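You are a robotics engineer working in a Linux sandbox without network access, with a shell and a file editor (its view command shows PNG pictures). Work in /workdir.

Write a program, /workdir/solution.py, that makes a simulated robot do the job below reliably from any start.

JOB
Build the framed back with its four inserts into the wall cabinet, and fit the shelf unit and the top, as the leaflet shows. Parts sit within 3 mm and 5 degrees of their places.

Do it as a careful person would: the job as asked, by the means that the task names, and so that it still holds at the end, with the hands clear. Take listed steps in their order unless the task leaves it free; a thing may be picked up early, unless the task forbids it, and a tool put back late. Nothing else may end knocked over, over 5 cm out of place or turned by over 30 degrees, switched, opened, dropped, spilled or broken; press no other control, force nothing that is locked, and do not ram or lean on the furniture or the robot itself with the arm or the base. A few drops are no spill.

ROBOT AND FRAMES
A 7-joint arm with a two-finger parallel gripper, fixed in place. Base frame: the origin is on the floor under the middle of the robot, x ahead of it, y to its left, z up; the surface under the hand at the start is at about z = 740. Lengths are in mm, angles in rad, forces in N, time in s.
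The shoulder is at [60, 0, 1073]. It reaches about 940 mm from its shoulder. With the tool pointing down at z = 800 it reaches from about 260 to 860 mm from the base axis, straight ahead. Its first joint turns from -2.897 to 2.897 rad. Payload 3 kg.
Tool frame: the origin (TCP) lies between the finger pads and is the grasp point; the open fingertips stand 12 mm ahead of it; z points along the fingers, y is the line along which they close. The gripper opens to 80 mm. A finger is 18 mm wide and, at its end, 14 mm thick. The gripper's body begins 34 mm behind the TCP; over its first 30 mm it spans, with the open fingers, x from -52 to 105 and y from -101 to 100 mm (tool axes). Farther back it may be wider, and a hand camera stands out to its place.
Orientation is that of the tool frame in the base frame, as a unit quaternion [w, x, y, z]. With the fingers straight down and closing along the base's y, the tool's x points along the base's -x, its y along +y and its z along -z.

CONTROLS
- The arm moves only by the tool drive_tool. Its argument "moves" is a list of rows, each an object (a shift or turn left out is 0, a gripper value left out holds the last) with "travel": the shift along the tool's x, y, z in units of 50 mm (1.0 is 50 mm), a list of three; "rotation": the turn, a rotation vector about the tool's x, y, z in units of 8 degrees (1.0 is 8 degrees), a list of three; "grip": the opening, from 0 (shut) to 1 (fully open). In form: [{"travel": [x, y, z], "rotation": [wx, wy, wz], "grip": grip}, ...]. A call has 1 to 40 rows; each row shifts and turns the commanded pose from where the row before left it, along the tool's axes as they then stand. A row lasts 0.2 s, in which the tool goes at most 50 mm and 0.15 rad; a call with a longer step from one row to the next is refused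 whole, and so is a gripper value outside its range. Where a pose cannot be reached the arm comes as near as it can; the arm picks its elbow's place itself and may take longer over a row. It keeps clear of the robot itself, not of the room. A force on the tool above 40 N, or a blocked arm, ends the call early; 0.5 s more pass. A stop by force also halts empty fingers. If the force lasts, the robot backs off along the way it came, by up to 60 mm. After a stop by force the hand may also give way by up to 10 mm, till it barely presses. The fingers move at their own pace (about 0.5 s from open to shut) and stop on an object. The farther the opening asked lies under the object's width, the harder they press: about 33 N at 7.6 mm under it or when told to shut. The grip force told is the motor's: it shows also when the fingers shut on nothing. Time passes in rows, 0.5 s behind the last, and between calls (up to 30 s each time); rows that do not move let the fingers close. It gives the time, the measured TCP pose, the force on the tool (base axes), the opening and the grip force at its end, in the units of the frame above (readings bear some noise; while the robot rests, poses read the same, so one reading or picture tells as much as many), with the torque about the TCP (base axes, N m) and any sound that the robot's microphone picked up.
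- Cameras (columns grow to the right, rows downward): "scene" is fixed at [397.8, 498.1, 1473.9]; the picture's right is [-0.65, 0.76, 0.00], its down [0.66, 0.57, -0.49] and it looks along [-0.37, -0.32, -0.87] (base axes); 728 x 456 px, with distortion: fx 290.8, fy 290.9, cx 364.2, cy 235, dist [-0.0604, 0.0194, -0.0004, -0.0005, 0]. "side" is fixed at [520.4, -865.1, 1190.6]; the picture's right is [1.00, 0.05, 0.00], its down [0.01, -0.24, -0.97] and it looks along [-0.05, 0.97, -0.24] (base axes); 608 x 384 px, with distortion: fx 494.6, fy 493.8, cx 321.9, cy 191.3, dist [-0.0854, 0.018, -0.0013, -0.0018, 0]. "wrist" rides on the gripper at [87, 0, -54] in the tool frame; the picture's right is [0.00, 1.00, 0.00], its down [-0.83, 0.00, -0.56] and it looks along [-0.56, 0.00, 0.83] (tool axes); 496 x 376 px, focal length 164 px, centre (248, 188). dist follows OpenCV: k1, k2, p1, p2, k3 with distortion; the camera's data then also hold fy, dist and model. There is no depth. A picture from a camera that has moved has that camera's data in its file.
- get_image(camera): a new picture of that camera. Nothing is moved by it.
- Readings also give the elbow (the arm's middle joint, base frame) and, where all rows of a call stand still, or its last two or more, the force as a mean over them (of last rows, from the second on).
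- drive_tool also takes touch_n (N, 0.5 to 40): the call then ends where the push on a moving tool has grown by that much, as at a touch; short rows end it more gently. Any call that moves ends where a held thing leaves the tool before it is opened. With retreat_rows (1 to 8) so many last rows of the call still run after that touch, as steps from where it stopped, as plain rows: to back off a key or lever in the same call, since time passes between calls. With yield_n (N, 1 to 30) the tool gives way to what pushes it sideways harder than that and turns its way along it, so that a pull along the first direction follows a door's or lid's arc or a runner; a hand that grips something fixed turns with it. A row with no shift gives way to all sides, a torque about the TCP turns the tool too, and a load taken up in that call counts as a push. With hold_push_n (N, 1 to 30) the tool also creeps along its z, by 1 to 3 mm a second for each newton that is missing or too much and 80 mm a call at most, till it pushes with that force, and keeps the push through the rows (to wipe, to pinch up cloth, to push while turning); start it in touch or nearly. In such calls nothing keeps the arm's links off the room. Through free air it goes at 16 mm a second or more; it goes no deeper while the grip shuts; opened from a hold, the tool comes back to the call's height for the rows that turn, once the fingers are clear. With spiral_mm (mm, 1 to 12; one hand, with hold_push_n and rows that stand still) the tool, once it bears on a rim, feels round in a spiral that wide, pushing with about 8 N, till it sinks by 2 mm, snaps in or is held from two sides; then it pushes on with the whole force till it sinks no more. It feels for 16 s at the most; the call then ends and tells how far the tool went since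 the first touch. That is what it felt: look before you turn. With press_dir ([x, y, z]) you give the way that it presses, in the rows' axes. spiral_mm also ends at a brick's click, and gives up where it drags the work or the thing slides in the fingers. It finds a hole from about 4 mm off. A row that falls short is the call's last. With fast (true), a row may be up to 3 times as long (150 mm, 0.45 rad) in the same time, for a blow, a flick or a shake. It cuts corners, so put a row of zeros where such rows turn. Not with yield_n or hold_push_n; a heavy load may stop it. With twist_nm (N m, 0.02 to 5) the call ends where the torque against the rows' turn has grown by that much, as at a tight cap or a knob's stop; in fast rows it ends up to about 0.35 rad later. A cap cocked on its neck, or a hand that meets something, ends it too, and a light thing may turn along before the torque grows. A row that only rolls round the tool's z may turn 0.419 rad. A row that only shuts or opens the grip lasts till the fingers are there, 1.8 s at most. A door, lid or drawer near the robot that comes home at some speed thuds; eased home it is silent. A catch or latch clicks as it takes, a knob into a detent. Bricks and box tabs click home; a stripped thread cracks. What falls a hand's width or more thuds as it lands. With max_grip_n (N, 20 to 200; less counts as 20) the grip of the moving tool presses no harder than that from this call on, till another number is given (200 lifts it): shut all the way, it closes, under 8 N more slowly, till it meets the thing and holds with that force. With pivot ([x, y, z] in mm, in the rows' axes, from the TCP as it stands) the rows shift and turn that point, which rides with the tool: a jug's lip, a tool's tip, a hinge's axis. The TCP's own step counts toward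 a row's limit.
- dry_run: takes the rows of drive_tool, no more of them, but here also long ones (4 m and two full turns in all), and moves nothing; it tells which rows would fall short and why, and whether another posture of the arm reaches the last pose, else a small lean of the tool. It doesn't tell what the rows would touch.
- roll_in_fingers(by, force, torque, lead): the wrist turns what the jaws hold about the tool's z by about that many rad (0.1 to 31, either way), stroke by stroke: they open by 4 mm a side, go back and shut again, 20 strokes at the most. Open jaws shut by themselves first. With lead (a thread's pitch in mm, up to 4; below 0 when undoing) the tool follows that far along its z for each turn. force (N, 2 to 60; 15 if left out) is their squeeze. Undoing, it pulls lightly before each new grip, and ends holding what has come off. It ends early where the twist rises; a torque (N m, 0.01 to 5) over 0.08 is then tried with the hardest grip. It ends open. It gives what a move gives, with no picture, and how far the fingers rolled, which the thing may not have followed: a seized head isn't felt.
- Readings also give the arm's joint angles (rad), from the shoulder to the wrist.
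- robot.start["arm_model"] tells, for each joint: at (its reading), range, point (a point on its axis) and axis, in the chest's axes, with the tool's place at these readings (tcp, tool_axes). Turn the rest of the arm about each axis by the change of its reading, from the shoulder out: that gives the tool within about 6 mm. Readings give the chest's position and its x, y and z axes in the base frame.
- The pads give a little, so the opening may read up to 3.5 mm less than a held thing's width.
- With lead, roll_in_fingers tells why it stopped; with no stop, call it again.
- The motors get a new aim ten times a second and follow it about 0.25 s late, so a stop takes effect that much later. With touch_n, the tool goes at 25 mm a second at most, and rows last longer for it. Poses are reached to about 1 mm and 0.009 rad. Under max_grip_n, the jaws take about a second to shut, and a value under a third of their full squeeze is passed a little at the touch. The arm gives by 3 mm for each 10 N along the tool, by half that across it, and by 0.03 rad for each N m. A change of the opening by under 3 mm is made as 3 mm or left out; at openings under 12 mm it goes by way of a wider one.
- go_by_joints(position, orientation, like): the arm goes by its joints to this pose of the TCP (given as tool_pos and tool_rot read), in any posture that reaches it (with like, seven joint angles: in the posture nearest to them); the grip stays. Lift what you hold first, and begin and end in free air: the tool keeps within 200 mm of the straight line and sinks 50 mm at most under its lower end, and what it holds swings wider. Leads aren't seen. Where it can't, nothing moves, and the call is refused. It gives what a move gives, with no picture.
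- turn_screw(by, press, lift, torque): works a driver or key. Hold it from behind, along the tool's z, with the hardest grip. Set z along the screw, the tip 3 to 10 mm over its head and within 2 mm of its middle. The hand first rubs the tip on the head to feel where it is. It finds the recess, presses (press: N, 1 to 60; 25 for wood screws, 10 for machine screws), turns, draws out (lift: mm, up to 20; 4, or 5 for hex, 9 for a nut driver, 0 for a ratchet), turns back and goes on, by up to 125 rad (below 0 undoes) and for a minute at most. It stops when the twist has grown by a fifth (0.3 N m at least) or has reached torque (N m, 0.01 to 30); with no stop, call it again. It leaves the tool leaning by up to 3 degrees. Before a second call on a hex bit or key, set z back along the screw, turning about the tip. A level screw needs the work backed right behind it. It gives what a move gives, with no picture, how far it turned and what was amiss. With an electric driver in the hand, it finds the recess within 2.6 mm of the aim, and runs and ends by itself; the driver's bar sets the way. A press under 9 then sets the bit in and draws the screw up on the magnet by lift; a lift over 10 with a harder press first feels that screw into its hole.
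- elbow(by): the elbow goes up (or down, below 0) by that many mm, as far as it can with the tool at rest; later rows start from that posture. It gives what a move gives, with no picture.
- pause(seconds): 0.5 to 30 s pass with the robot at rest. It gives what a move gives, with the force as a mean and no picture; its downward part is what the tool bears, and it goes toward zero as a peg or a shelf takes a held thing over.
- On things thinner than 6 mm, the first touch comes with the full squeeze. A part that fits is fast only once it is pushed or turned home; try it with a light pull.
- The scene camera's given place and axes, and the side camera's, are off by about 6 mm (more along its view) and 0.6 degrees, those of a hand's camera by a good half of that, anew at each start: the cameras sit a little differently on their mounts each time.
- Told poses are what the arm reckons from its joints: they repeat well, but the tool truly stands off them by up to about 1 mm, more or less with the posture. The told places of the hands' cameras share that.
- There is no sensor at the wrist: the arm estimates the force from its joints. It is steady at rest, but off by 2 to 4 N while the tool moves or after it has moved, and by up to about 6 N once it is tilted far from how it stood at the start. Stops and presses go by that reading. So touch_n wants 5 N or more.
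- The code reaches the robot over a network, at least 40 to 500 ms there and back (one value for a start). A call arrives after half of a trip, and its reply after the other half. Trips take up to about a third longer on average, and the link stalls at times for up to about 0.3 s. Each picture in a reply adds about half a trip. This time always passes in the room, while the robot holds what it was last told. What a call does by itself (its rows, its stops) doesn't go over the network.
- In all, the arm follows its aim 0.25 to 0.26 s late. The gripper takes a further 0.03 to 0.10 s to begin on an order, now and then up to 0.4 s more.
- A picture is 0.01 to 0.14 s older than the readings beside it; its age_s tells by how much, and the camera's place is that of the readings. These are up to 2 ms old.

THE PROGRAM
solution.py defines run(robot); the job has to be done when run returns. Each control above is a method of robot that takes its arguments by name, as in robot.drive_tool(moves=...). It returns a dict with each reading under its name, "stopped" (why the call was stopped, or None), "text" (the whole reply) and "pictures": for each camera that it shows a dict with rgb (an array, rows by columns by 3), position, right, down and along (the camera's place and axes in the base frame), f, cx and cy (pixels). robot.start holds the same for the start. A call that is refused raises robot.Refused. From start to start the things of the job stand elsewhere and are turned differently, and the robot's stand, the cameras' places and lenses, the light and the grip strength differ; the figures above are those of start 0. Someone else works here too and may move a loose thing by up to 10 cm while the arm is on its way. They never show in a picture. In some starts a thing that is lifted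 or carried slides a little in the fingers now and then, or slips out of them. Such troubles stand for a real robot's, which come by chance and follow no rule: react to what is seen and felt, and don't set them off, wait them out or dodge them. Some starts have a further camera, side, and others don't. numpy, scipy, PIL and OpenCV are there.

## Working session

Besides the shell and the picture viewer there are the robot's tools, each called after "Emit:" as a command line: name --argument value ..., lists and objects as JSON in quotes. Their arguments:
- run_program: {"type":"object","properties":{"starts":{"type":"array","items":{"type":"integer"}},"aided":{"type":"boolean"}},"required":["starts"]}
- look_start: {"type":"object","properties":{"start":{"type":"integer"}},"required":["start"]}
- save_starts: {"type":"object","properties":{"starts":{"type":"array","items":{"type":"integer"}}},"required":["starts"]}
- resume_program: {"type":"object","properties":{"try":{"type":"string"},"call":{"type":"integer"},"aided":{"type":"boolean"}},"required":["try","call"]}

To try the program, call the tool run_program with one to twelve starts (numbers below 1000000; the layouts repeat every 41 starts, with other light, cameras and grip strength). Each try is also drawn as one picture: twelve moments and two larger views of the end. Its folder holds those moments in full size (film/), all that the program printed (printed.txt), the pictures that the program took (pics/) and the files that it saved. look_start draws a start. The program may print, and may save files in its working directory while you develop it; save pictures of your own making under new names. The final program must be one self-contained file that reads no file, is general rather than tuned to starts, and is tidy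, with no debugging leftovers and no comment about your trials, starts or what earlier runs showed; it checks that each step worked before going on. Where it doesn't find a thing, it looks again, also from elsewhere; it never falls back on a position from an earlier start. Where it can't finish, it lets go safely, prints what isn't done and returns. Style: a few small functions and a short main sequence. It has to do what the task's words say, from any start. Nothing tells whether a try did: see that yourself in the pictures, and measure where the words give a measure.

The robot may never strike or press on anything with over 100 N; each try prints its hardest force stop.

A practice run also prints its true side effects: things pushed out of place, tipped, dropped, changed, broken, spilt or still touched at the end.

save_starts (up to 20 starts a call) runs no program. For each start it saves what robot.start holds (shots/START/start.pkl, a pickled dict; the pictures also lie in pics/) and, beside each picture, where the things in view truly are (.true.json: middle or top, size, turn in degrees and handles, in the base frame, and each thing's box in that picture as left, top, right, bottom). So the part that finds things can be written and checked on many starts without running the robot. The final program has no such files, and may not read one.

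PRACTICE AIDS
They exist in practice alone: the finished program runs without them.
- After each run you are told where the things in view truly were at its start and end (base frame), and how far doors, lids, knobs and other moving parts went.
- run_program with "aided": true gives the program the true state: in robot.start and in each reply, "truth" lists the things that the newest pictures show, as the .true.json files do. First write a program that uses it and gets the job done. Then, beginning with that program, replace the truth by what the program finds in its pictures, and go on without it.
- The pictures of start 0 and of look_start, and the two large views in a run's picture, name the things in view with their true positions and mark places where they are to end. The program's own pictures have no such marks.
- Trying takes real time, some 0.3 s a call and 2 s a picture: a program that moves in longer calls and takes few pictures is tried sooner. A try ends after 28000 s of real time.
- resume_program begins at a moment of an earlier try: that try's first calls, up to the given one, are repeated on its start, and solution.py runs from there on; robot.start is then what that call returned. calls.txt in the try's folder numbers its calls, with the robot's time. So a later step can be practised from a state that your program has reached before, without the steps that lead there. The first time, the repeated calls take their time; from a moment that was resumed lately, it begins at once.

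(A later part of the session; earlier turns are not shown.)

```bash
cd /workdir && ls dev src runs | head -150 && wc -l src/*.py
```

```text
dev:
__pycache__
brief.sh
build.sh
dims.py
dv.py
e1.py
ex.py
fit.py
geo.py
hand.py
kin.py
leaf.py
m1.pkl
m1.py
m2.py
mlib.py
plan2.py
rec.py
sheet.py
show.sh
show_sph.py
sol.py
t1.py
t10.py
t11.py
t12.py
t13.py
t14.py
t15.py
t16.py
t17.py
t18.py
t19.py
t2.py
t20.py
t21.py
t3.py
t4.py
t5.py
t6.py
t7.py
t8.py
t9.py
top.py
views.pkl

runs:
001_start0
003_start1
005_start1
006_start1
007_start1
008_start1
009_start0
009_start22
009_start35
010_start1
010_start2
010_start3
010_start5
011_start0
011_start10
011_start11
011_start12
011_start13
011_start14
011_start15
011_start4
011_start6
011_start7
011_start8
011_start9
012_start16
012_start17
012_start18
012_start19
012_start20
012_start21
012_start22
012_start23
012_start24
012_start25
012_start26
012_start27
013_start28
013_start29
013_start30
013_start31
013_start32
013_start33
013_start34
013_start35
013_start36
013_start37
013_start38
013_start39
014_start1
015_start1
016_start1
017_start2
017_start3
018_start1
019_start1
020_start1
020_start3
020_start4
021_start2
021_start3
021_start5
022_start17
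022_start18
022_start3

src:
a_geometry.py
b_vision.py
c_arm.py
d_survey.py
e_planning.py
f_handling.py
  130 src/a_geometry.py
  227 src/b_vision.py
  147 src/c_arm.py
  118 src/d_survey.py
  124 src/e_planning.py
  262 src/f_handling.py
 1008 total
```

```bash
cd /workdir && cat src/a_geometry.py src/b_vision.py
```

```text
"""Assemble the wall cabinet: framed back with four inserts, shelf unit and top.

Every part is found and measured in the wrist camera's pictures by fitting the edges of a box model.
Lengths are in mm, angles in degrees (joints in rad).
"""
import collections
import functools
import itertools

import cv2
import numpy as np
from numpy.linalg import inv, norm
from scipy.optimize import least_squares
from scipy.spatial import Delaunay, cKDTree
from scipy.spatial.transform import Rotation

BENCH = 740.0


class Trouble(Exception):
    """A step did not work."""


# ---------------------------------------------------------------- geometry

def pose(x=0, y=0, z=0, rx=0, ry=0, rz=0):
    """Transform from a shift and a rotation vector."""
    T = np.eye(4)
    T[:3, :3] = cv2.Rodrigues(np.radians([float(rx), ry, rz]))[0]
    T[:3, 3] = x, y, z
    return T


def offset(A, B):
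    """Shift and rotation vector that lead from A to B, in A's axes."""
    T = inv(A) @ B
    return np.r_[T[:3, 3], Rotation.from_matrix(T[:3, :3]).as_rotvec(degrees=True)]


def apply(T, points):
    return np.asarray(points) @ T[:3, :3].T + T[:3, 3]


def distance(points, boxes):
    """Distance of each point from the nearest box, negative inside."""
    out = np.maximum(boxes[:, :, 0] - points[..., None, :], points[..., None, :] - boxes[:, :, 1])
    return (norm(np.maximum(out, 0), axis=-1) + np.minimum(out.max(-1), 0)).min(-1)


def carve(box, hole):
    """The boxes that remain of a box when a hole is cut out."""
    if (np.minimum(box[:, 1], hole[:, 1]) <= np.maximum(box[:, 0], hole[:, 0])).any():
        return [box]
    pieces, rest = [], box.copy()
    for axis, end in itertools.product((2, 1, 0), (0, 1)):
        if rest[axis, 0] < hole[axis, end] < rest[axis, 1]:
            pieces.append(rest.copy())
            pieces[-1][axis, 1 - end] = rest[axis, end] = hole[axis, end]
    return pieces


class Shape:
    """Boxes (x0, x1, y0, y1, z0, z1) less holes, with sample points on the outer edges; round pins have none."""

    def __init__(self, add, cut=(), pins=(), step=2.0):
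        self.hull = self.boxes = np.sort(np.reshape(add, (-1, 3, 2)).astype(float))
        for hole in np.sort(np.reshape(cut, (-1, 3, 2))):
            self.boxes = np.array([piece for box in self.boxes for piece in carve(box, hole)])
        self.low, self.high = self.hull[:, :, 0].min(0), self.hull[:, :, 1].max(0)
        self.middle, self.radius = (self.low + self.high) / 2, norm(self.high - self.low) / 2
        found = []
        for axis in range(3):
            ticks = [np.unique(self.boxes[:, k]) for k in range(3)]
            ticks[axis] = np.concatenate([np.linspace(a, b, 2 * int(np.ceil((b - a) / step)) + 1)[1::2]
                                          for a, b in zip(ticks[axis], ticks[axis][1:])])
            order = np.roll(range(3), 2 - axis)
            lines = np.stack(np.meshgrid(*ticks, indexing="ij"), -1).transpose(*order, 3).reshape(-1, len(ticks[axis]), 3)
            quadrants = np.insert([[1, 1], [1, -1], [-1, 1], [-1, -1]], axis, 0, axis=1)
            for line in lines:
                solid = distance(line[:, None] + 0.01 * quadrants, self.boxes) < 0
                on = solid.sum(1) == 1
                found.append(np.c_[line, -(solid @ quadrants), [[axis, len(found)]] * len(line)][on])
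        found = np.concatenate(found)
        self.points, self.outward = found[:, :3], found[:, 3:6]
        self.axis, self.edge = found[:, 6:].astype(int).T
        self.boxes = np.r_[self.boxes, np.sort(np.reshape(pins, (-1, 3, 2)))]


def mirrored(*boxes):
    return [b for x0, x1, *rest in boxes for b in ((x0, x1, *rest), (-x1, -x0, *rest))]


CARCASS = Shape([(-160, 160, -60, 60, 0, 14)] + mirrored((140, 154, -52.6, 54, 14, 205)),
                [(-146.6, 146.6, -52.6, -39.4, 7, 205), (-5.8, 5.8, -34.7, 47, 10, 14), (128.2, 140, -34.7, 47, 10, 14)],
                mirrored((144, 150, -21, -15, 205, 213), (144, 150, 29, 35, 205, 213)))
BOTTOM_RAIL = Shape([(-146, 146, -6, 6, 0, 30)], [(-140.6, 140.6, -2.6, 2.6, 24, 30)])
TOP_RAIL = Shape([(-146, 146, -6, 6, 0, 30)], [(-140.6, 140.6, -2.6, 2.6, 0, 6)])
MID_RAIL = Shape([(-117.5, 117.5, -6, 6, 0, 28), (-123.5, 123.5, -2, 2, 6, 22)],
                 [(-117.5, 117.5, -2.6, 2.6, 0, 6), (-117.5, 117.5, -2.6, 2.6, 22, 28)])
STILE = Shape([(-14, 14, -6, 6, 11, 155), (-6, 8, -2, 2, 0, 166)], [(-14, -7, -2.6, 2.6, 11, 155)])
MUNTIN = Shape([(-13, 13, -6, 6, 11, 69), (-7, 7, -2, 2, 0, 80)], mirrored((7, 13, -2.6, 2.6, 11, 69)))
INSERT = Shape([(-57.5, 57.5, -2, 2, 0, 69)])
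SHELF = Shape([(-72, -62, -40, 40, 0, 96), (62, 72, -40, 40, 0, 72), (-62, 62, -40, 40, 66, 72), (-62, 62, -40, 40, 33, 39)])
TOP = Shape([(-160, 160, -60, 60, 0, 12), (-110, 110, -52, -40, 12, 38)])
POST_RACK = Shape([(-21.5, 21.5, -96.5, 96.5, 0, 16)])
INSERT_RACK = Shape([(-66.5, 66.5, -86, 86, 0, 15)])
TRAY = Shape([(-50, 50, -76, 76, 0, 18)])
SCRAP = Shape([(-57.5, 57.5, -34.5, 34.5, 0, 4)])
LEAFLET = Shape([(-211, 211, 0, 3, 0, 300)], step=15)


@functools.cache
def hand(opening):
    """The gripper with its camera, in the tool frame."""
    h = opening / 2
    fingers = [(-w, w, side * h, side * (h + t), z0, z1) for side in (1, -1)
               for w, t, z0, z1 in ((9, 15, -6, 12), (10.5, 21, -20, -6), (10.5, 27, -34, -20))]
    return Shape(fingers + [(-22, 22, -102, 102, -50, -34), (-32, 32, -102, 102, -100, -50), (-53, -25, -25, 25, -98, -45),
                            (70, 112, -16, 16, -82, -42), (30, 80, -6, 6, -105, -60)], step=6)


class Thing:
    def __init__(self, name, shape, place=None):
        self.name, self.shape, self.pose, self.seat = name, shape, place, None

    @property
    def middle(self):
        return apply(self.pose, self.shape.middle)


# ---------------------------------------------------------------- vision

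MOUNT = pose(86.6, 0, -54) @ pose(ry=-34.21) @ pose(rz=90)
FREE_ROWS = 298                     # the gripper's body hides the rows below
RESTING = (3, 3, 0.7, 0.15, 0.15, 1.5)


class View:
    """A wrist picture, with the tool's pose and the camera's mount on it."""

    def __init__(self, picture, position, opening, mount):
        self.image = picture["rgb"].astype("f4")
        self.f, self.centre = picture["f"], np.array([picture["cx"], picture["cy"]]) - 0.5
        axes = Rotation.from_matrix(np.transpose([picture[k] for k in ("right", "down", "along")])).as_matrix()
        self.tool = pose(*position)
        self.tool[:3, :3] = axes @ MOUNT[:3, :3].T
        self.mount = mount
        self.free = np.zeros(self.image.shape[:2], "u1")
        self.free[5:FREE_ROWS, 5:-5] = 1
        for finger in hand(round(opening)).hull[:6] + (-1.5, 1.5):
            corners = self.pixels(apply(inv(mount), list(itertools.product(*finger))))
            cv2.fillConvexPoly(self.free, cv2.convexHull(corners.astype("i4")), 0)

    @property
    def camera(self):
        return self.tool @ self.mount

    def pixels(self, points):
        return (self.centre + self.f * points[..., :2] / np.maximum(points[..., 2:], 1)).astype("f4")

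    def frames(self, points):
        """Whether points, given in the camera's frame, fall within the picture and clear of the fingers."""
        u = self.pixels(points).clip(0, np.array(self.free.shape[::-1]) - 1).astype(int)
        return (points[..., 2] > 15) & (self.free[u[..., 1], u[..., 0]] > 0)

    def brightness(self, grid):
        """Log brightness at a grid of points, and a weight that tells how well each is seen."""
        points = apply(inv(self.camera), grid)
        level = cv2.remap(np.log(self.image[..., :2].mean(2) + 25), self.pixels(points), None, cv2.INTER_LINEAR)
        return level, self.frames(points) * 300 / (norm(points, axis=2) + 100)

    def unhidden(self, points, things):
        """Whether no thing stands between the camera and each point."""
        free = np.ones(len(points), bool)
        for thing in things:
            back = inv(thing.pose)
            eye = apply(back, self.camera[:3, 3])
            times = (thing.shape.boxes - eye[:, None]) / (apply(back, points[free]) - eye + 1e-9)[:, None, :, None]
            enter, leave = times.min(3).max(2), times.max(3).min(2)
            free[free] = ~((enter < leave) & (enter < 1) & (leave > 0)).any(1)
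        return free


class Edges:
    """The samples of a thing's edges that a view shows, and how they move in it as the thing moves in a frame."""

    def __init__(self, view, thing, scene, frame):
        shape, to_camera = thing.shape, inv(view.camera) @ thing.pose
        points = apply(to_camera, shape.points)
        stride = 1 + int(np.median(norm(points, axis=1)) / 170)
        i = np.flatnonzero(view.frames(points))[::stride]
        screens = [thing] + [t for t in scene if t is not thing]
        i = i[view.unhidden(apply(thing.pose, shape.points[i] + 0.03 * shape.outward[i]), screens)]
        self.view, self.edge, self.pixels, points = view, shape.edge[i], view.pixels(points[i]), points[i]
        along = view.pixels(points + to_camera[:3, :3].T[shape.axis[i]]) - self.pixels
        length = norm(along, axis=1) + 1e-9
        self.normal = along[:, ::-1] * (1, -1) / length[:, None]
        self.worth = np.minimum(length * stride / 1.5, 1)
        a, b = cKDTree(self.pixels).query_pairs(3, output_type="ndarray").T
        crowded = abs(((self.pixels[a] - self.pixels[b]) * self.normal[a]).sum(1)) > 0.25
        self.worth[np.r_[a[crowded], b[crowded]]] *= 0.15
        depth, to_frame = points[:, 2:], inv(frame) @ view.camera
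        slope = view.f / depth * np.c_[self.normal, -(self.normal * points[:, :2] / depth).sum(1)]
        outward = shape.outward[i] @ thing.pose[:3, :3].T
        self.darker = np.sign((slope @ view.camera[:2, :3].T * outward[:, :2]).sum(1)) * (abs(outward[:, 2]) > 0.5)
        slope = slope @ to_frame[:3, :3].T
        self.jacobian = np.c_[slope, np.radians(np.cross(apply(to_frame, points), slope))]

    def steps(self, reach):
        """Size and contrast of the picture's steps along each normal, every half pixel up to reach + 0.5.

        A level face is brighter than what lies beside it, so a step the other way counts for less.
        """
        across, profile = np.arange(-reach - 1, reach + 1.1, 0.5)[:, None] * self.normal[:, None], 0
        for side in (-1.2, 0, 1.2):
            at = ((self.pixels + side * self.normal[:, ::-1] * (1, -1))[:, None] + across).astype("f4")
            profile = profile + cv2.remap(self.view.image, at[..., 0], at[..., 1], cv2.INTER_CUBIC) / 3
        change = profile[:, 2:] - profile[:, :-2]
        size = norm(change, axis=2)
        wrong_way = change.sum(2) * self.darker[:, None] > 0
        return size, size / (norm(profile[:, 1:-1], axis=2) + 50) * np.where(wrong_way, 0.35, 1)

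    def errors(self, tolerance=0.4, reach=2):
        """How far along each normal the nearest clear step lies, its weight, and how far it confirms the sample."""
        size, contrast = self.steps(reach)
        at = np.arange(-reach, reach + 0.1, 0.5)
        contrast = contrast[:, 1:-1] * (size[:, 1:-1] >= size[:, :-2]) * (size[:, 1:-1] > size[:, 2:])
        row, k = np.arange(len(size)), (contrast * np.exp(-2 * (at / reach) ** 2)).argmax(1)
        before, peak, after = size[row, k], size[row, k + 1], size[row, k + 2]
        error = at[k] + (0.25 * (before - after) / np.minimum(before - 2 * peak + after, -1e-6)).clip(-0.5, 0.5)
        distinct = (contrast[row, k] / 0.08 - 0.25).clip(0, 1)
        variance = 0.25 ** 2 + 0.1 ** 2 * np.bincount(self.edge, self.worth * distinct)[self.edge]
        weight = self.worth * distinct ** 2 / variance / (1 + (error / tolerance) ** 2) ** 2
        return error, weight, self.worth * distinct / (1 + (error / 0.7) ** 4)


def vote(sets, sigma):
    """The shift, of about sigma at most, that lays the most edge samples on steps in the pictures."""
    jacobian, worth = np.concatenate([e.jacobian for e in sets]), np.concatenate([e.worth for e in sets])
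    reach = int(min(24, 2.5 * norm(jacobian * sigma, axis=1).max())) + 1
    table = np.concatenate([e.steps(reach)[1] for e in sets])
    table = worth[:, None] * table / (table + 0.15)
    table[:, (0, -1)] = 0
    rows, dice = np.arange(len(table))[::1 + len(table) // 500], np.random.default_rng(0)
    best = np.zeros((1, 6))
    for spread, count in ((1, 3000), (0.3, 30), (0.1, 30), (0.04, 20)):
        tries = np.r_[best, np.repeat(best, count, 0) + spread * dice.normal(size=(len(best) * count, 6))]
        cells = (2 * (tries * sigma) @ jacobian[rows].T + 2 * reach + 1.5).astype(int).clip(0, table.shape[1] - 1)
        merit = table[rows, cells].sum(1) * (1 - 0.004 * np.square(tries).sum(1))
        best = tries[np.argsort(-merit)[:30]]
    return best[0] * sigma


def fit(thing, views, scene, sigma=RESTING, frame=None):
    """Move a thing's model onto its edges in the views; sigma tells how far off it may be along the frame's axes.

    Returns the share of its visible edges that the pictures confirm.
    """
    start, shift, score, prior = thing.pose, np.zeros(6), 0, np.diag(1 / np.square(sigma))
    frame = pose(*thing.middle) if frame is None else frame
    for turn in range(5):
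        sets = [e for e in (Edges(view, thing, scene, frame) for view in views) if len(e.edge)]
        if not sets:
            return 0
        if turn == 0:
            shift = vote(sets, np.array(sigma))
        else:
            jacobian = np.concatenate([e.jacobian for e in sets])
            error, weight, confirmed = np.hstack([e.errors(1.6 / turn) for e in sets])
            shift += np.linalg.solve(prior + jacobian.T * weight @ jacobian, jacobian.T @ (weight * error) - prior @ shift)
            score = confirmed.sum() / (3 + sum(e.worth.sum() for e in sets))
        thing.pose = frame @ pose(*shift) @ inv(frame) @ start
    return score


def slipped(load, views, scene):
    """Pose in the hand of a flat part that may have slid or pivoted. It is seen edge-on, so only its cross edges tell."""
    shape, view, held = load.shape, views[-1], Thing(load.name, load.shape, views[-1].tool @ load.pose)
    i = (shape.axis == 1) & (abs(shape.points[:, 1]) < 5.2)
    i[i] = view.unhidden(apply(held.pose, shape.points[i] + 0.03 * shape.outward[i]), [held] + scene)
    if not i.any():
        return load.pose
    slips = np.array(list(itertools.product(np.arange(-26 if views[1:] else -1, 3, 0.25), np.arange(-12, 12, 0.25))))
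    pads = pose(*inv(load.pose)[:3, 3])
    places = load.pose @ pads @ np.array([pose(z=z, ry=pivot) for z, pivot in slips]) @ inv(pads)
    seen = inv(view.mount) @ places
    u, evidence = view.pixels(shape.points[i] @ seen[:, :3, :3].transpose(0, 2, 1) + seen[:, None, :3, 3]), 1
    for image in (cv2.blur(v.image, (3, 1)) for v in views):
        step = norm(cv2.remap(cv2.Sobel(image, -1, 0, 1, ksize=1), u, None, cv2.INTER_CUBIC), axis=2)
        contrast = step / (norm(cv2.remap(image, u, None, cv2.INTER_LINEAR), axis=2) + 50)
        evidence = np.minimum(evidence, np.where(u[..., 1] < FREE_ROWS + 8, contrast / (contrast + 0.1), 0.25))
    merit = evidence.mean(1) - abs(slips) @ (0.002, 0.004)
    gain = merit.max() - merit[(abs(slips) <= (0.75, 0.5)).all(1)].max()
    print("   slip", slips[merit.argmax()], "%.2f +%.2f" % (merit.max(), gain))
    return places[merit.argmax()] if gain > 0.1 / len(views) else load.pose


def brightness_slopes(views, corner, size, cell, height):
    """Which way it grows brighter on a level plane: as the views agree, and by the darkest that any of them shows."""
    def slope(level, scale):
        level = cv2.GaussianBlur(level, (0, 0), 0.7)
        both = np.array([cv2.Sobel(level, -1, 1, 0), cv2.Sobel(level, -1, 0, 1)])
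        return both / (norm(both, axis=0) + scale)

    x, y = np.meshgrid(np.arange(size) * cell, np.arange(size) * cell)
    grid = np.dstack([x + corner[0], y + corner[1], np.full(x.shape, height)])
    total, count, darkest = 0, 0.3, np.float32(6)
    for view in views:
        level, weight = view.brightness(grid)
        total, count = total + weight * slope(level, 0.3), count + weight
        darkest = np.where(weight > 0, np.minimum(darkest, level), darkest)
    return (total / count + slope(darkest, 1) * (count > 0.9)) / 2


def outline(shape, rest):
    """Points on the rims of the faces that look up as the shape lies, and their directions into these faces."""
    faces = shape.outward[:, :, None] * rest[:3, :3].T
    upper = faces[np.arange(len(faces)), faces[:, :, 2].argmax(1)]
    sideways = faces.sum(1) - upper
    beside = shape.points + 0.1 * sideways @ rest[:3, :3]
    above = shape.points[:, None] + np.outer(np.arange(2, 80, 4), rest[2, :3])
    keep = np.flatnonzero((upper[:, 2] > 0.4) & (distance(beside, shape.hull) > 0.05)
                          & (distance(above, shape.hull).min(1) > 0))
    edges = [keep[shape.edge[keep] == edge] for edge in np.unique(shape.edge[keep])]
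    keep = np.concatenate([e[np.linspace(0, len(e) - 1, int(1.5 * len(e) ** 0.5) + 1).astype(int)] for e in edges])
    return apply(rest, shape.points[keep]), -sideways[keep, :2] / norm(sideways[keep, :2], axis=1, keepdims=True)


def candidates(shape, rest, views, centre, radius, count=4):
    """Likely poses of a shape that lies as in rest, but shifted and turned: where its outline fits the views."""
    rest = pose(*-apply(rest, shape.middle)[:2]) @ rest
    points, inward = outline(shape, rest)
    cell = 5.0 if shape.radius > 220 else 3.0
    margin, size = int(shape.radius / cell) + 2, int(2 * radius / cell) + 1
    corner = np.asarray(centre[:2]) - radius
    heights, level = np.unique(points[:, 2].round(), return_inverse=True)
    slopes = [brightness_slopes(views, corner - margin * cell, size + 2 * margin, cell, h) for h in heights]
    best, best_yaw = np.zeros((2, size, size), "i2")
    for yaw in range(0, 360, 2):
        turn = pose(rz=yaw)[:2, :2].T
        spots = (points[:, :2] @ turn / cell).round().astype(int) + margin
        maps, total = {}, np.zeros_like(best)
        for (x, y), k, way in zip(spots, level, inward @ turn):
            key = (k, *way.round(2))
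            if key not in maps:
                maps[key] = (100 * np.tensordot(way, slopes[k], 1)).astype("i2")
            total += maps[key][y:y + size, x:x + size]
        best_yaw[total > best] = yaw
        best = np.maximum(best, total)
    for _ in range(count):
        _, peak, _, (x, y) = cv2.minMaxLoc(best)
        place = pose(*corner + cell * np.array([x, y]), rz=best_yaw[y, x])
        footprint = cv2.convexHull(((apply(place, points)[:, :2] - corner) / cell).round().astype("i4"))
        cv2.polylines(cv2.fillConvexPoly(best, footprint, 0), [footprint], True, 0, 3)
        yield peak / 100 / len(points), place @ rest
```

```bash
cd /workdir && cat src/c_arm.py src/d_survey.py
```

```text
# ---------------------------------------------------------------- arm

DOWN = pose(ry=180)                 # fingers down, camera looking along +x
SHOULDER = np.array([60.0, 0.0, 1073.0])
LINKS = [pose(rx=twist) @ pose(x=a, z=d) for a, d, twist in
         ((0, 0, 0), (0, 0, -90), (0, 316, 90), (82.5, 0, 90), (-82.5, 384, -90), (0, 0, 90), (88, 0, 90))]
FLANGE = pose(z=207, rz=135)
JOINT_SIGN = np.array([1, 1, 1, -1, 1, -1, 1])
JOINT_ZERO = np.array([0, 0, 0, 0, 0, np.pi, np.pi / 4])
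JOINT_LOW = np.array([-2.85, -1.71, -2.85, 0.6, -2.85, -0.56, -3.63])
JOINT_HIGH = np.array([2.85, 1.71, 2.85, 3.02, 2.85, 3.11, 2.06])
ARM_BALLS = {3: [(0, 0, 0, 75), (-82, 95, 0, 62)],
             4: [(0, 0, -260, 62), (0, 0, -220, 62), (0, 50, -180, 52), (0, 75, -140, 42), (0, 85, -100, 42),
                 (0, 85, -55, 45), (0, 70, 0, 62), (0, 0, 0, 55)],
             5: [(45, 0, 0, 55), (88, 35, 0, 48), (88, -15, 0, 48)],
             6: [(0, 0, 70, 46), (0, 0, 95, 46), (35, 35, 82, 35), (52, 52, 85, 28)]}


def link_poses(joints):
    """The frames of the seven links and, last, of the tool."""
    frames, T = [], pose(*SHOULDER)
    for link, angle in zip(LINKS, joints * JOINT_SIGN + JOINT_ZERO):
        c, s = np.cos(angle), np.sin(angle)
        T = T @ link @ np.array([[c, -s, 0, 0], [s, c, 0, 0], [0, 0, 1, 0], [0, 0, 0, 1]])
        frames.append(T)
    return np.array(frames + [T @ FLANGE])


def solve(tool, joints):
    """The joint angles nearest to the given ones that put the tool there, or None."""
    for _ in range(25):
        frames = link_poses(joints)
        at = frames[-1]
        error = np.r_[(tool - at)[:3, 3] / 300, cv2.Rodrigues(tool[:3, :3] @ at[:3, :3].T)[0].ravel()]
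        if abs(error).max() < 2e-4:
            return joints
        axes = frames[:7, :3, 2] * JOINT_SIGN[:, None]
        J = np.c_[np.cross(axes, at[:3, 3] - frames[:7, :3, 3]) / 300, axes].T
        step = J.T @ np.linalg.solve(J @ J.T + 1e-4 * np.eye(6), error)
        joints = np.clip(joints + step * min(1, 0.5 / abs(step).max()), JOINT_LOW, JOINT_HIGH)
    return None


def bearing(point):
    return np.degrees(np.arctan2(point[1] - SHOULDER[1], point[0] - SHOULDER[0]))


def postures(tool, swivels=(0, 0.6, -0.6, 1.2, -1.2)):
    """Joint angles for a tool pose: with the elbow up, then with it more and more to the side."""
    wrist = apply(tool, (0, 0, -207))
    span, shoulder = norm(wrist - SHOULDER), apply(inv(tool), SHOULDER)
    for swivel in swivels if np.hypot(shoulder[2] + 207, norm(shoulder[:2]) - 88) < 717 else ():
        lean = (span - 480) / 350
        seed = np.array([np.radians(bearing(wrist)) - swivel * (0.8 - 0.4 * lean), lean + 0.2 * abs(swivel), swivel,
                         2.4 - 1.4 * lean, 0, 1, 0])
        seed[6] = (np.radians(offset(link_poses(seed)[-1], tool)[5]) + 3.93) % (2 * np.pi) - 3.93
        joints = solve(tool, np.clip(seed, JOINT_LOW, JOINT_HIGH))
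        if joints is not None:
            yield joints


def between(start, end, step, turn):
    """Poses along the straight way from start to end, at most step and turn apart."""
    way = offset(start, end)
    count = int(max(norm(way[:3]) / step, norm(way[3:]) / turn)) + 1
    return [start @ pose(*way * k / count) for k in range(1, count + 1)]


def gap(a, b, limit=40):
    """Distance between two things, as far as it is under the limit."""
    least = limit
    for one, other in ((a, b), (b, a)):
        points = apply(inv(other.pose) @ one.pose, one.shape.points)
        near = ((points > other.shape.low - least) & (points < other.shape.high + least)).all(1)
        least = distance(points[near], other.shape.boxes).min(initial=least)
    return least


def hand_room(tool, opening, scene, load=None):
    """How near the hand and its load come to the bench or a thing."""
    moving = [Thing("hand", hand(round(opening)), tool)] + ([Thing("load", load.shape, tool @ load.pose)] if load else [])
    least = min(40, *(apply(m.pose, m.shape.points)[:, 2].min() - BENCH for m in moving))
    for mover, thing in itertools.product(moving, scene):
        if least > -5 and norm(mover.middle - thing.middle) < mover.shape.radius + thing.shape.radius + least:
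            least = gap(mover, thing, least)
    return least


def arm_room(joints, scene):
    """How near the arm's links come to the bench or a thing."""
    frames = link_poses(joints)
    centres = np.concatenate([apply(frames[k], np.array(balls)[:, :3]) for k, balls in ARM_BALLS.items()])
    radii = np.concatenate(list(ARM_BALLS.values()))[:, 3]
    distances = [centres[:, 2] - BENCH] + [distance(apply(inv(t.pose), centres), t.shape.hull) for t in scene]
    return (distances - radii).min()


class Arm:
    """The robot's controls in terms of poses."""

    def __init__(self, robot):
        self.robot, self.mount, self.load, self.lag = robot, MOUNT.copy(), None, np.zeros(3)
        self.read(robot.start)
        self.aim = self.tool

    def read(self, reply):
        self.joints, self.opening = np.array(reply["joint angles"]), reply["gripper_width"]
        self.force = np.array(reply["wrist_force"])
        self.tool = pose(*reply["tool_pos"])
        self.tool[:3, :3] = Rotation.from_quat(reply["tool_rot"], scalar_first=True).as_matrix()
        return reply["stopped"]

    def look(self):
        self.read(self.robot.pause(seconds=0.5))
        picture = self.robot.get_image(camera="wrist")["pictures"]["wrist"]
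        view = View(picture, self.tool[:3, 3], self.opening, self.mount)
        self.tool = view.tool
        return view

    def grip(self, opening):
        self.read(self.robot.drive_tool(moves=[{"grip": opening / 80}]))

    def slide(self, *targets, step=40, **options):
        """Go straight from target to target; returns why the arm stopped early, if it did."""
        way = [self.aim]
        for target in targets:
            way += between(way[-1], target, step, 6)
        rows = [{"travel": list(d[:3] / 50), "rotation": list(d[3:] / 8)} for d in map(offset, way, way[1:])]
        for first in range(0, len(rows), 40):
            stopped = self.read(self.robot.drive_tool(moves=rows[first:first + 40], **options))
            if stopped:
                line = np.concatenate([np.linspace(a, b, 40) for a, b in zip(way, way[1:])])
                nearest = line[norm((line - self.tool)[:, :3, 3], axis=1).argmin()]
                self.aim = way[0] @ pose(*offset(way[0], nearest)) if "row's line" in stopped else self.tool
                return stopped
        self.aim = way[-1]
        return None

    def swing(self, joints):
        tool = link_poses(joints)[-1]
        turn = Rotation.from_matrix(tool[:3, :3]).as_quat(scalar_first=True)
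        stopped = self.read(self.robot.go_by_joints(position=list(tool[:3, 3]), orientation=list(turn), like=list(joints)))
        self.aim = self.tool if stopped else tool
        if stopped:
            raise Trouble(f"the arm was stopped: {stopped}")


# ---------------------------------------------------------------- survey

def viewpoint(azimuth, radius, height, heading=0, pitch=0, roll=0):
    """Tool pose in polar coordinates about the shoulder; with heading 0 the camera looks outward."""
    return (pose(*SHOULDER[:2], BENCH + height, rz=np.clip(azimuth, -95, 95)) @ pose(x=radius, rz=heading)
            @ pose(ry=pitch) @ pose(rx=roll) @ DOWN)


def look_from(arm, tools):
    views = []
    for tool in tools:
        for joints in itertools.islice(postures(tool), 1):
            arm.swing(joints)
            views.append(arm.look())
    return views


def calibrate(arm, carcass, views):
    """Find how the camera sits on the hand, such that all views agree on where the carcass stands."""
    for sigma in ((5, 5, 4, 0.4, 0.4, 0.6), (1.5, 1.5, 1.5, 0.2, 0.2, 0.2), (0.5, 0.5, 0.5, 0.1, 0.1, 0.1)):
        seen = []
        for view in views:
            twin = Thing("twin", CARCASS, carcass.pose)
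            if fit(twin, [view], [], sigma) > 0.45:
                edges = Edges(view, twin, [], twin.pose)
                seen.append((view.tool, inv(view.camera) @ twin.pose, edges.jacobian, *edges.errors()[:2]))
        if len(seen) < 4:
            raise Trouble("the carcass is not seen well enough")

        def disagreement(x):
            mount, place = MOUNT @ pose(*x[:6]), carcass.pose @ pose(*x[6:])
            misses = [np.sqrt(weight) * (jacobian @ offset(tool @ mount @ relative, place) - error)
                      for tool, relative, jacobian, error, weight in seen]
            return np.r_[*misses, x[:6] / (4, 4, 4, 0.4, 0.4, 0.4), (place[2, 3] - BENCH) / 2]

        x = least_squares(disagreement, np.zeros(12), loss="soft_l1", f_scale=0.4).x
        arm.mount[:], carcass.pose = MOUNT @ pose(*x[:6]), carcass.pose @ pose(*x[6:])


def grooved(thing, views, scene):
    """Whether a rail's upper face is darker along its middle than along its rims."""
    x, y = np.meshgrid(np.arange(-100, 101, 4), (-4.3, 0, 4.3))
    grid = apply(thing.pose, np.dstack([x, y, np.full(x.shape, thing.shape.high[2])]))
    total = 0
    for view in views:
        level, weight = view.brightness(grid)
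        total += (weight.min(0) * view.unhidden(grid[1], scene)) ** 4 @ (level[0] / 2 + level[2] / 2 - level[1] - 0.045)
    return total > 0


def locate(thing, rest, views, scene, centre, radius, sigma=RESTING):
    """Search the views for a thing that lies as in rest and add it to the scene; returns whether it was found."""
    others, best = [t for t in scene if t is not thing], (0.8, None)
    for likeness, place in candidates(thing.shape, rest, views, centre, radius, 7):
        middle = pose(*apply(place, thing.shape.middle))
        for turn in (0,) if thing.shape in SYMMETRIC else (0, 180):
            twin = Thing(thing.name, thing.shape, middle @ pose(rz=turn) @ inv(middle) @ place)
            if likeness + 0.9 > best[0] and all(gap(twin, other, 0) > -2 for other in others):
                merit = likeness + fit(twin, views, others, sigma)
                if thing.shape in RAILS and grooved(twin, views, others) == (thing.shape is TOP_RAIL):
                    merit -= 0.5
                print("   ", thing.name, turn, round(likeness, 2), round(merit, 2))
                best = max(best, (merit, twin.pose), key=lambda b: b[0])
    if best[1] is not None:
        thing.pose = best[1]
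        scene[:] = others + [thing]
    return best[1] is not None


def filled(rack, contents):
    """A rack with its contents, as one shape."""
    return Shape([*rack.hull, *(apply(place, box.T).T.round(2) for shape, place in contents for box in shape.hull)])


RAILS = BOTTOM_RAIL, MID_RAIL, TOP_RAIL
SYMMETRIC = *RAILS, MUNTIN, INSERT, INSERT_RACK
CONTENTS = {POST_RACK: [(MUNTIN, pose(0, -81, 5)), (MUNTIN, pose(0, -27, 5)), (STILE, pose(0, 27, 5, rz=180)), (STILE, pose(0, 81, 5))],
            INSERT_RACK: [(INSERT, pose(0, y, 3)) for y in (-75, -25, 25, 75)]}
NAMES = {LEAFLET: "leaflet", TOP: "top", SHELF: "shelf unit", INSERT_RACK: "insert rack", POST_RACK: "post rack",
         BOTTOM_RAIL: "bottom rail", TOP_RAIL: "top rail", MID_RAIL: "middle rail", STILE: "stile", MUNTIN: "muntin",
         INSERT: "insert"}


def find_things(views, scene):
    """Add the things that the views show and the scene lacks; returns the names of those that are still missing."""
    centre = apply(pose(*scene[0].middle, rz=bearing(scene[0].middle)), (150, 0, 0))
    missing = []
    for shape in (LEAFLET, TOP, SHELF, INSERT_RACK, POST_RACK, *RAILS):
        if any(t.shape is shape for t in scene):
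            continue
        contents = CONTENTS.get(shape, ())
        thing = Thing(NAMES[shape], filled(shape, contents) if contents else shape)
        rest, sigma = (pose(z=BENCH + 3, rx=-30), (6, 6, 3, 1, 0.2, 2)) if shape is LEAFLET else (pose(z=BENCH), RESTING)
        if locate(thing, rest, views, scene, centre, 560, sigma):
            thing.shape = shape
            scene += [Thing(NAMES[part], part, thing.pose @ place) for part, place in contents]
        else:
            missing.append(thing.name)
    return missing


def survey(arm):
    """Find the carcass, calibrate the camera on it and find all other things; the carcass leads the list."""
    azimuth, scene, carcass = bearing(arm.tool[:3, 3]), [], Thing("carcass", CARCASS)
    arm.slide(pose(z=max(0, BENCH + 390 - arm.tool[2, 3])) @ arm.aim)
    views = look_from(arm, [viewpoint(azimuth + a, 420, 390, -a / 2) for a in (-36, 0, 36)])
    if not locate(carcass, pose(z=BENCH), views, scene, viewpoint(azimuth, 480, 0)[:2, 3], 550):
        raise Trouble("the carcass is not found")
    azimuth, radius = bearing(carcass.middle), norm((carcass.middle - SHOULDER)[:2])
    views += look_from(arm, [viewpoint(azimuth, radius, 320, heading) for heading in (-90, 0, 90, 180)])
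    views += look_from(arm, [viewpoint(azimuth + a, min(radius + 200, 640), 400, 180, 20, 0.7 * a) for a in (22, -22)])
    calibrate(arm, carcass, views)
    missing = find_things(views, scene)
    if missing:
        raise Trouble("not found: " + ", ".join(missing))
    return scene
```

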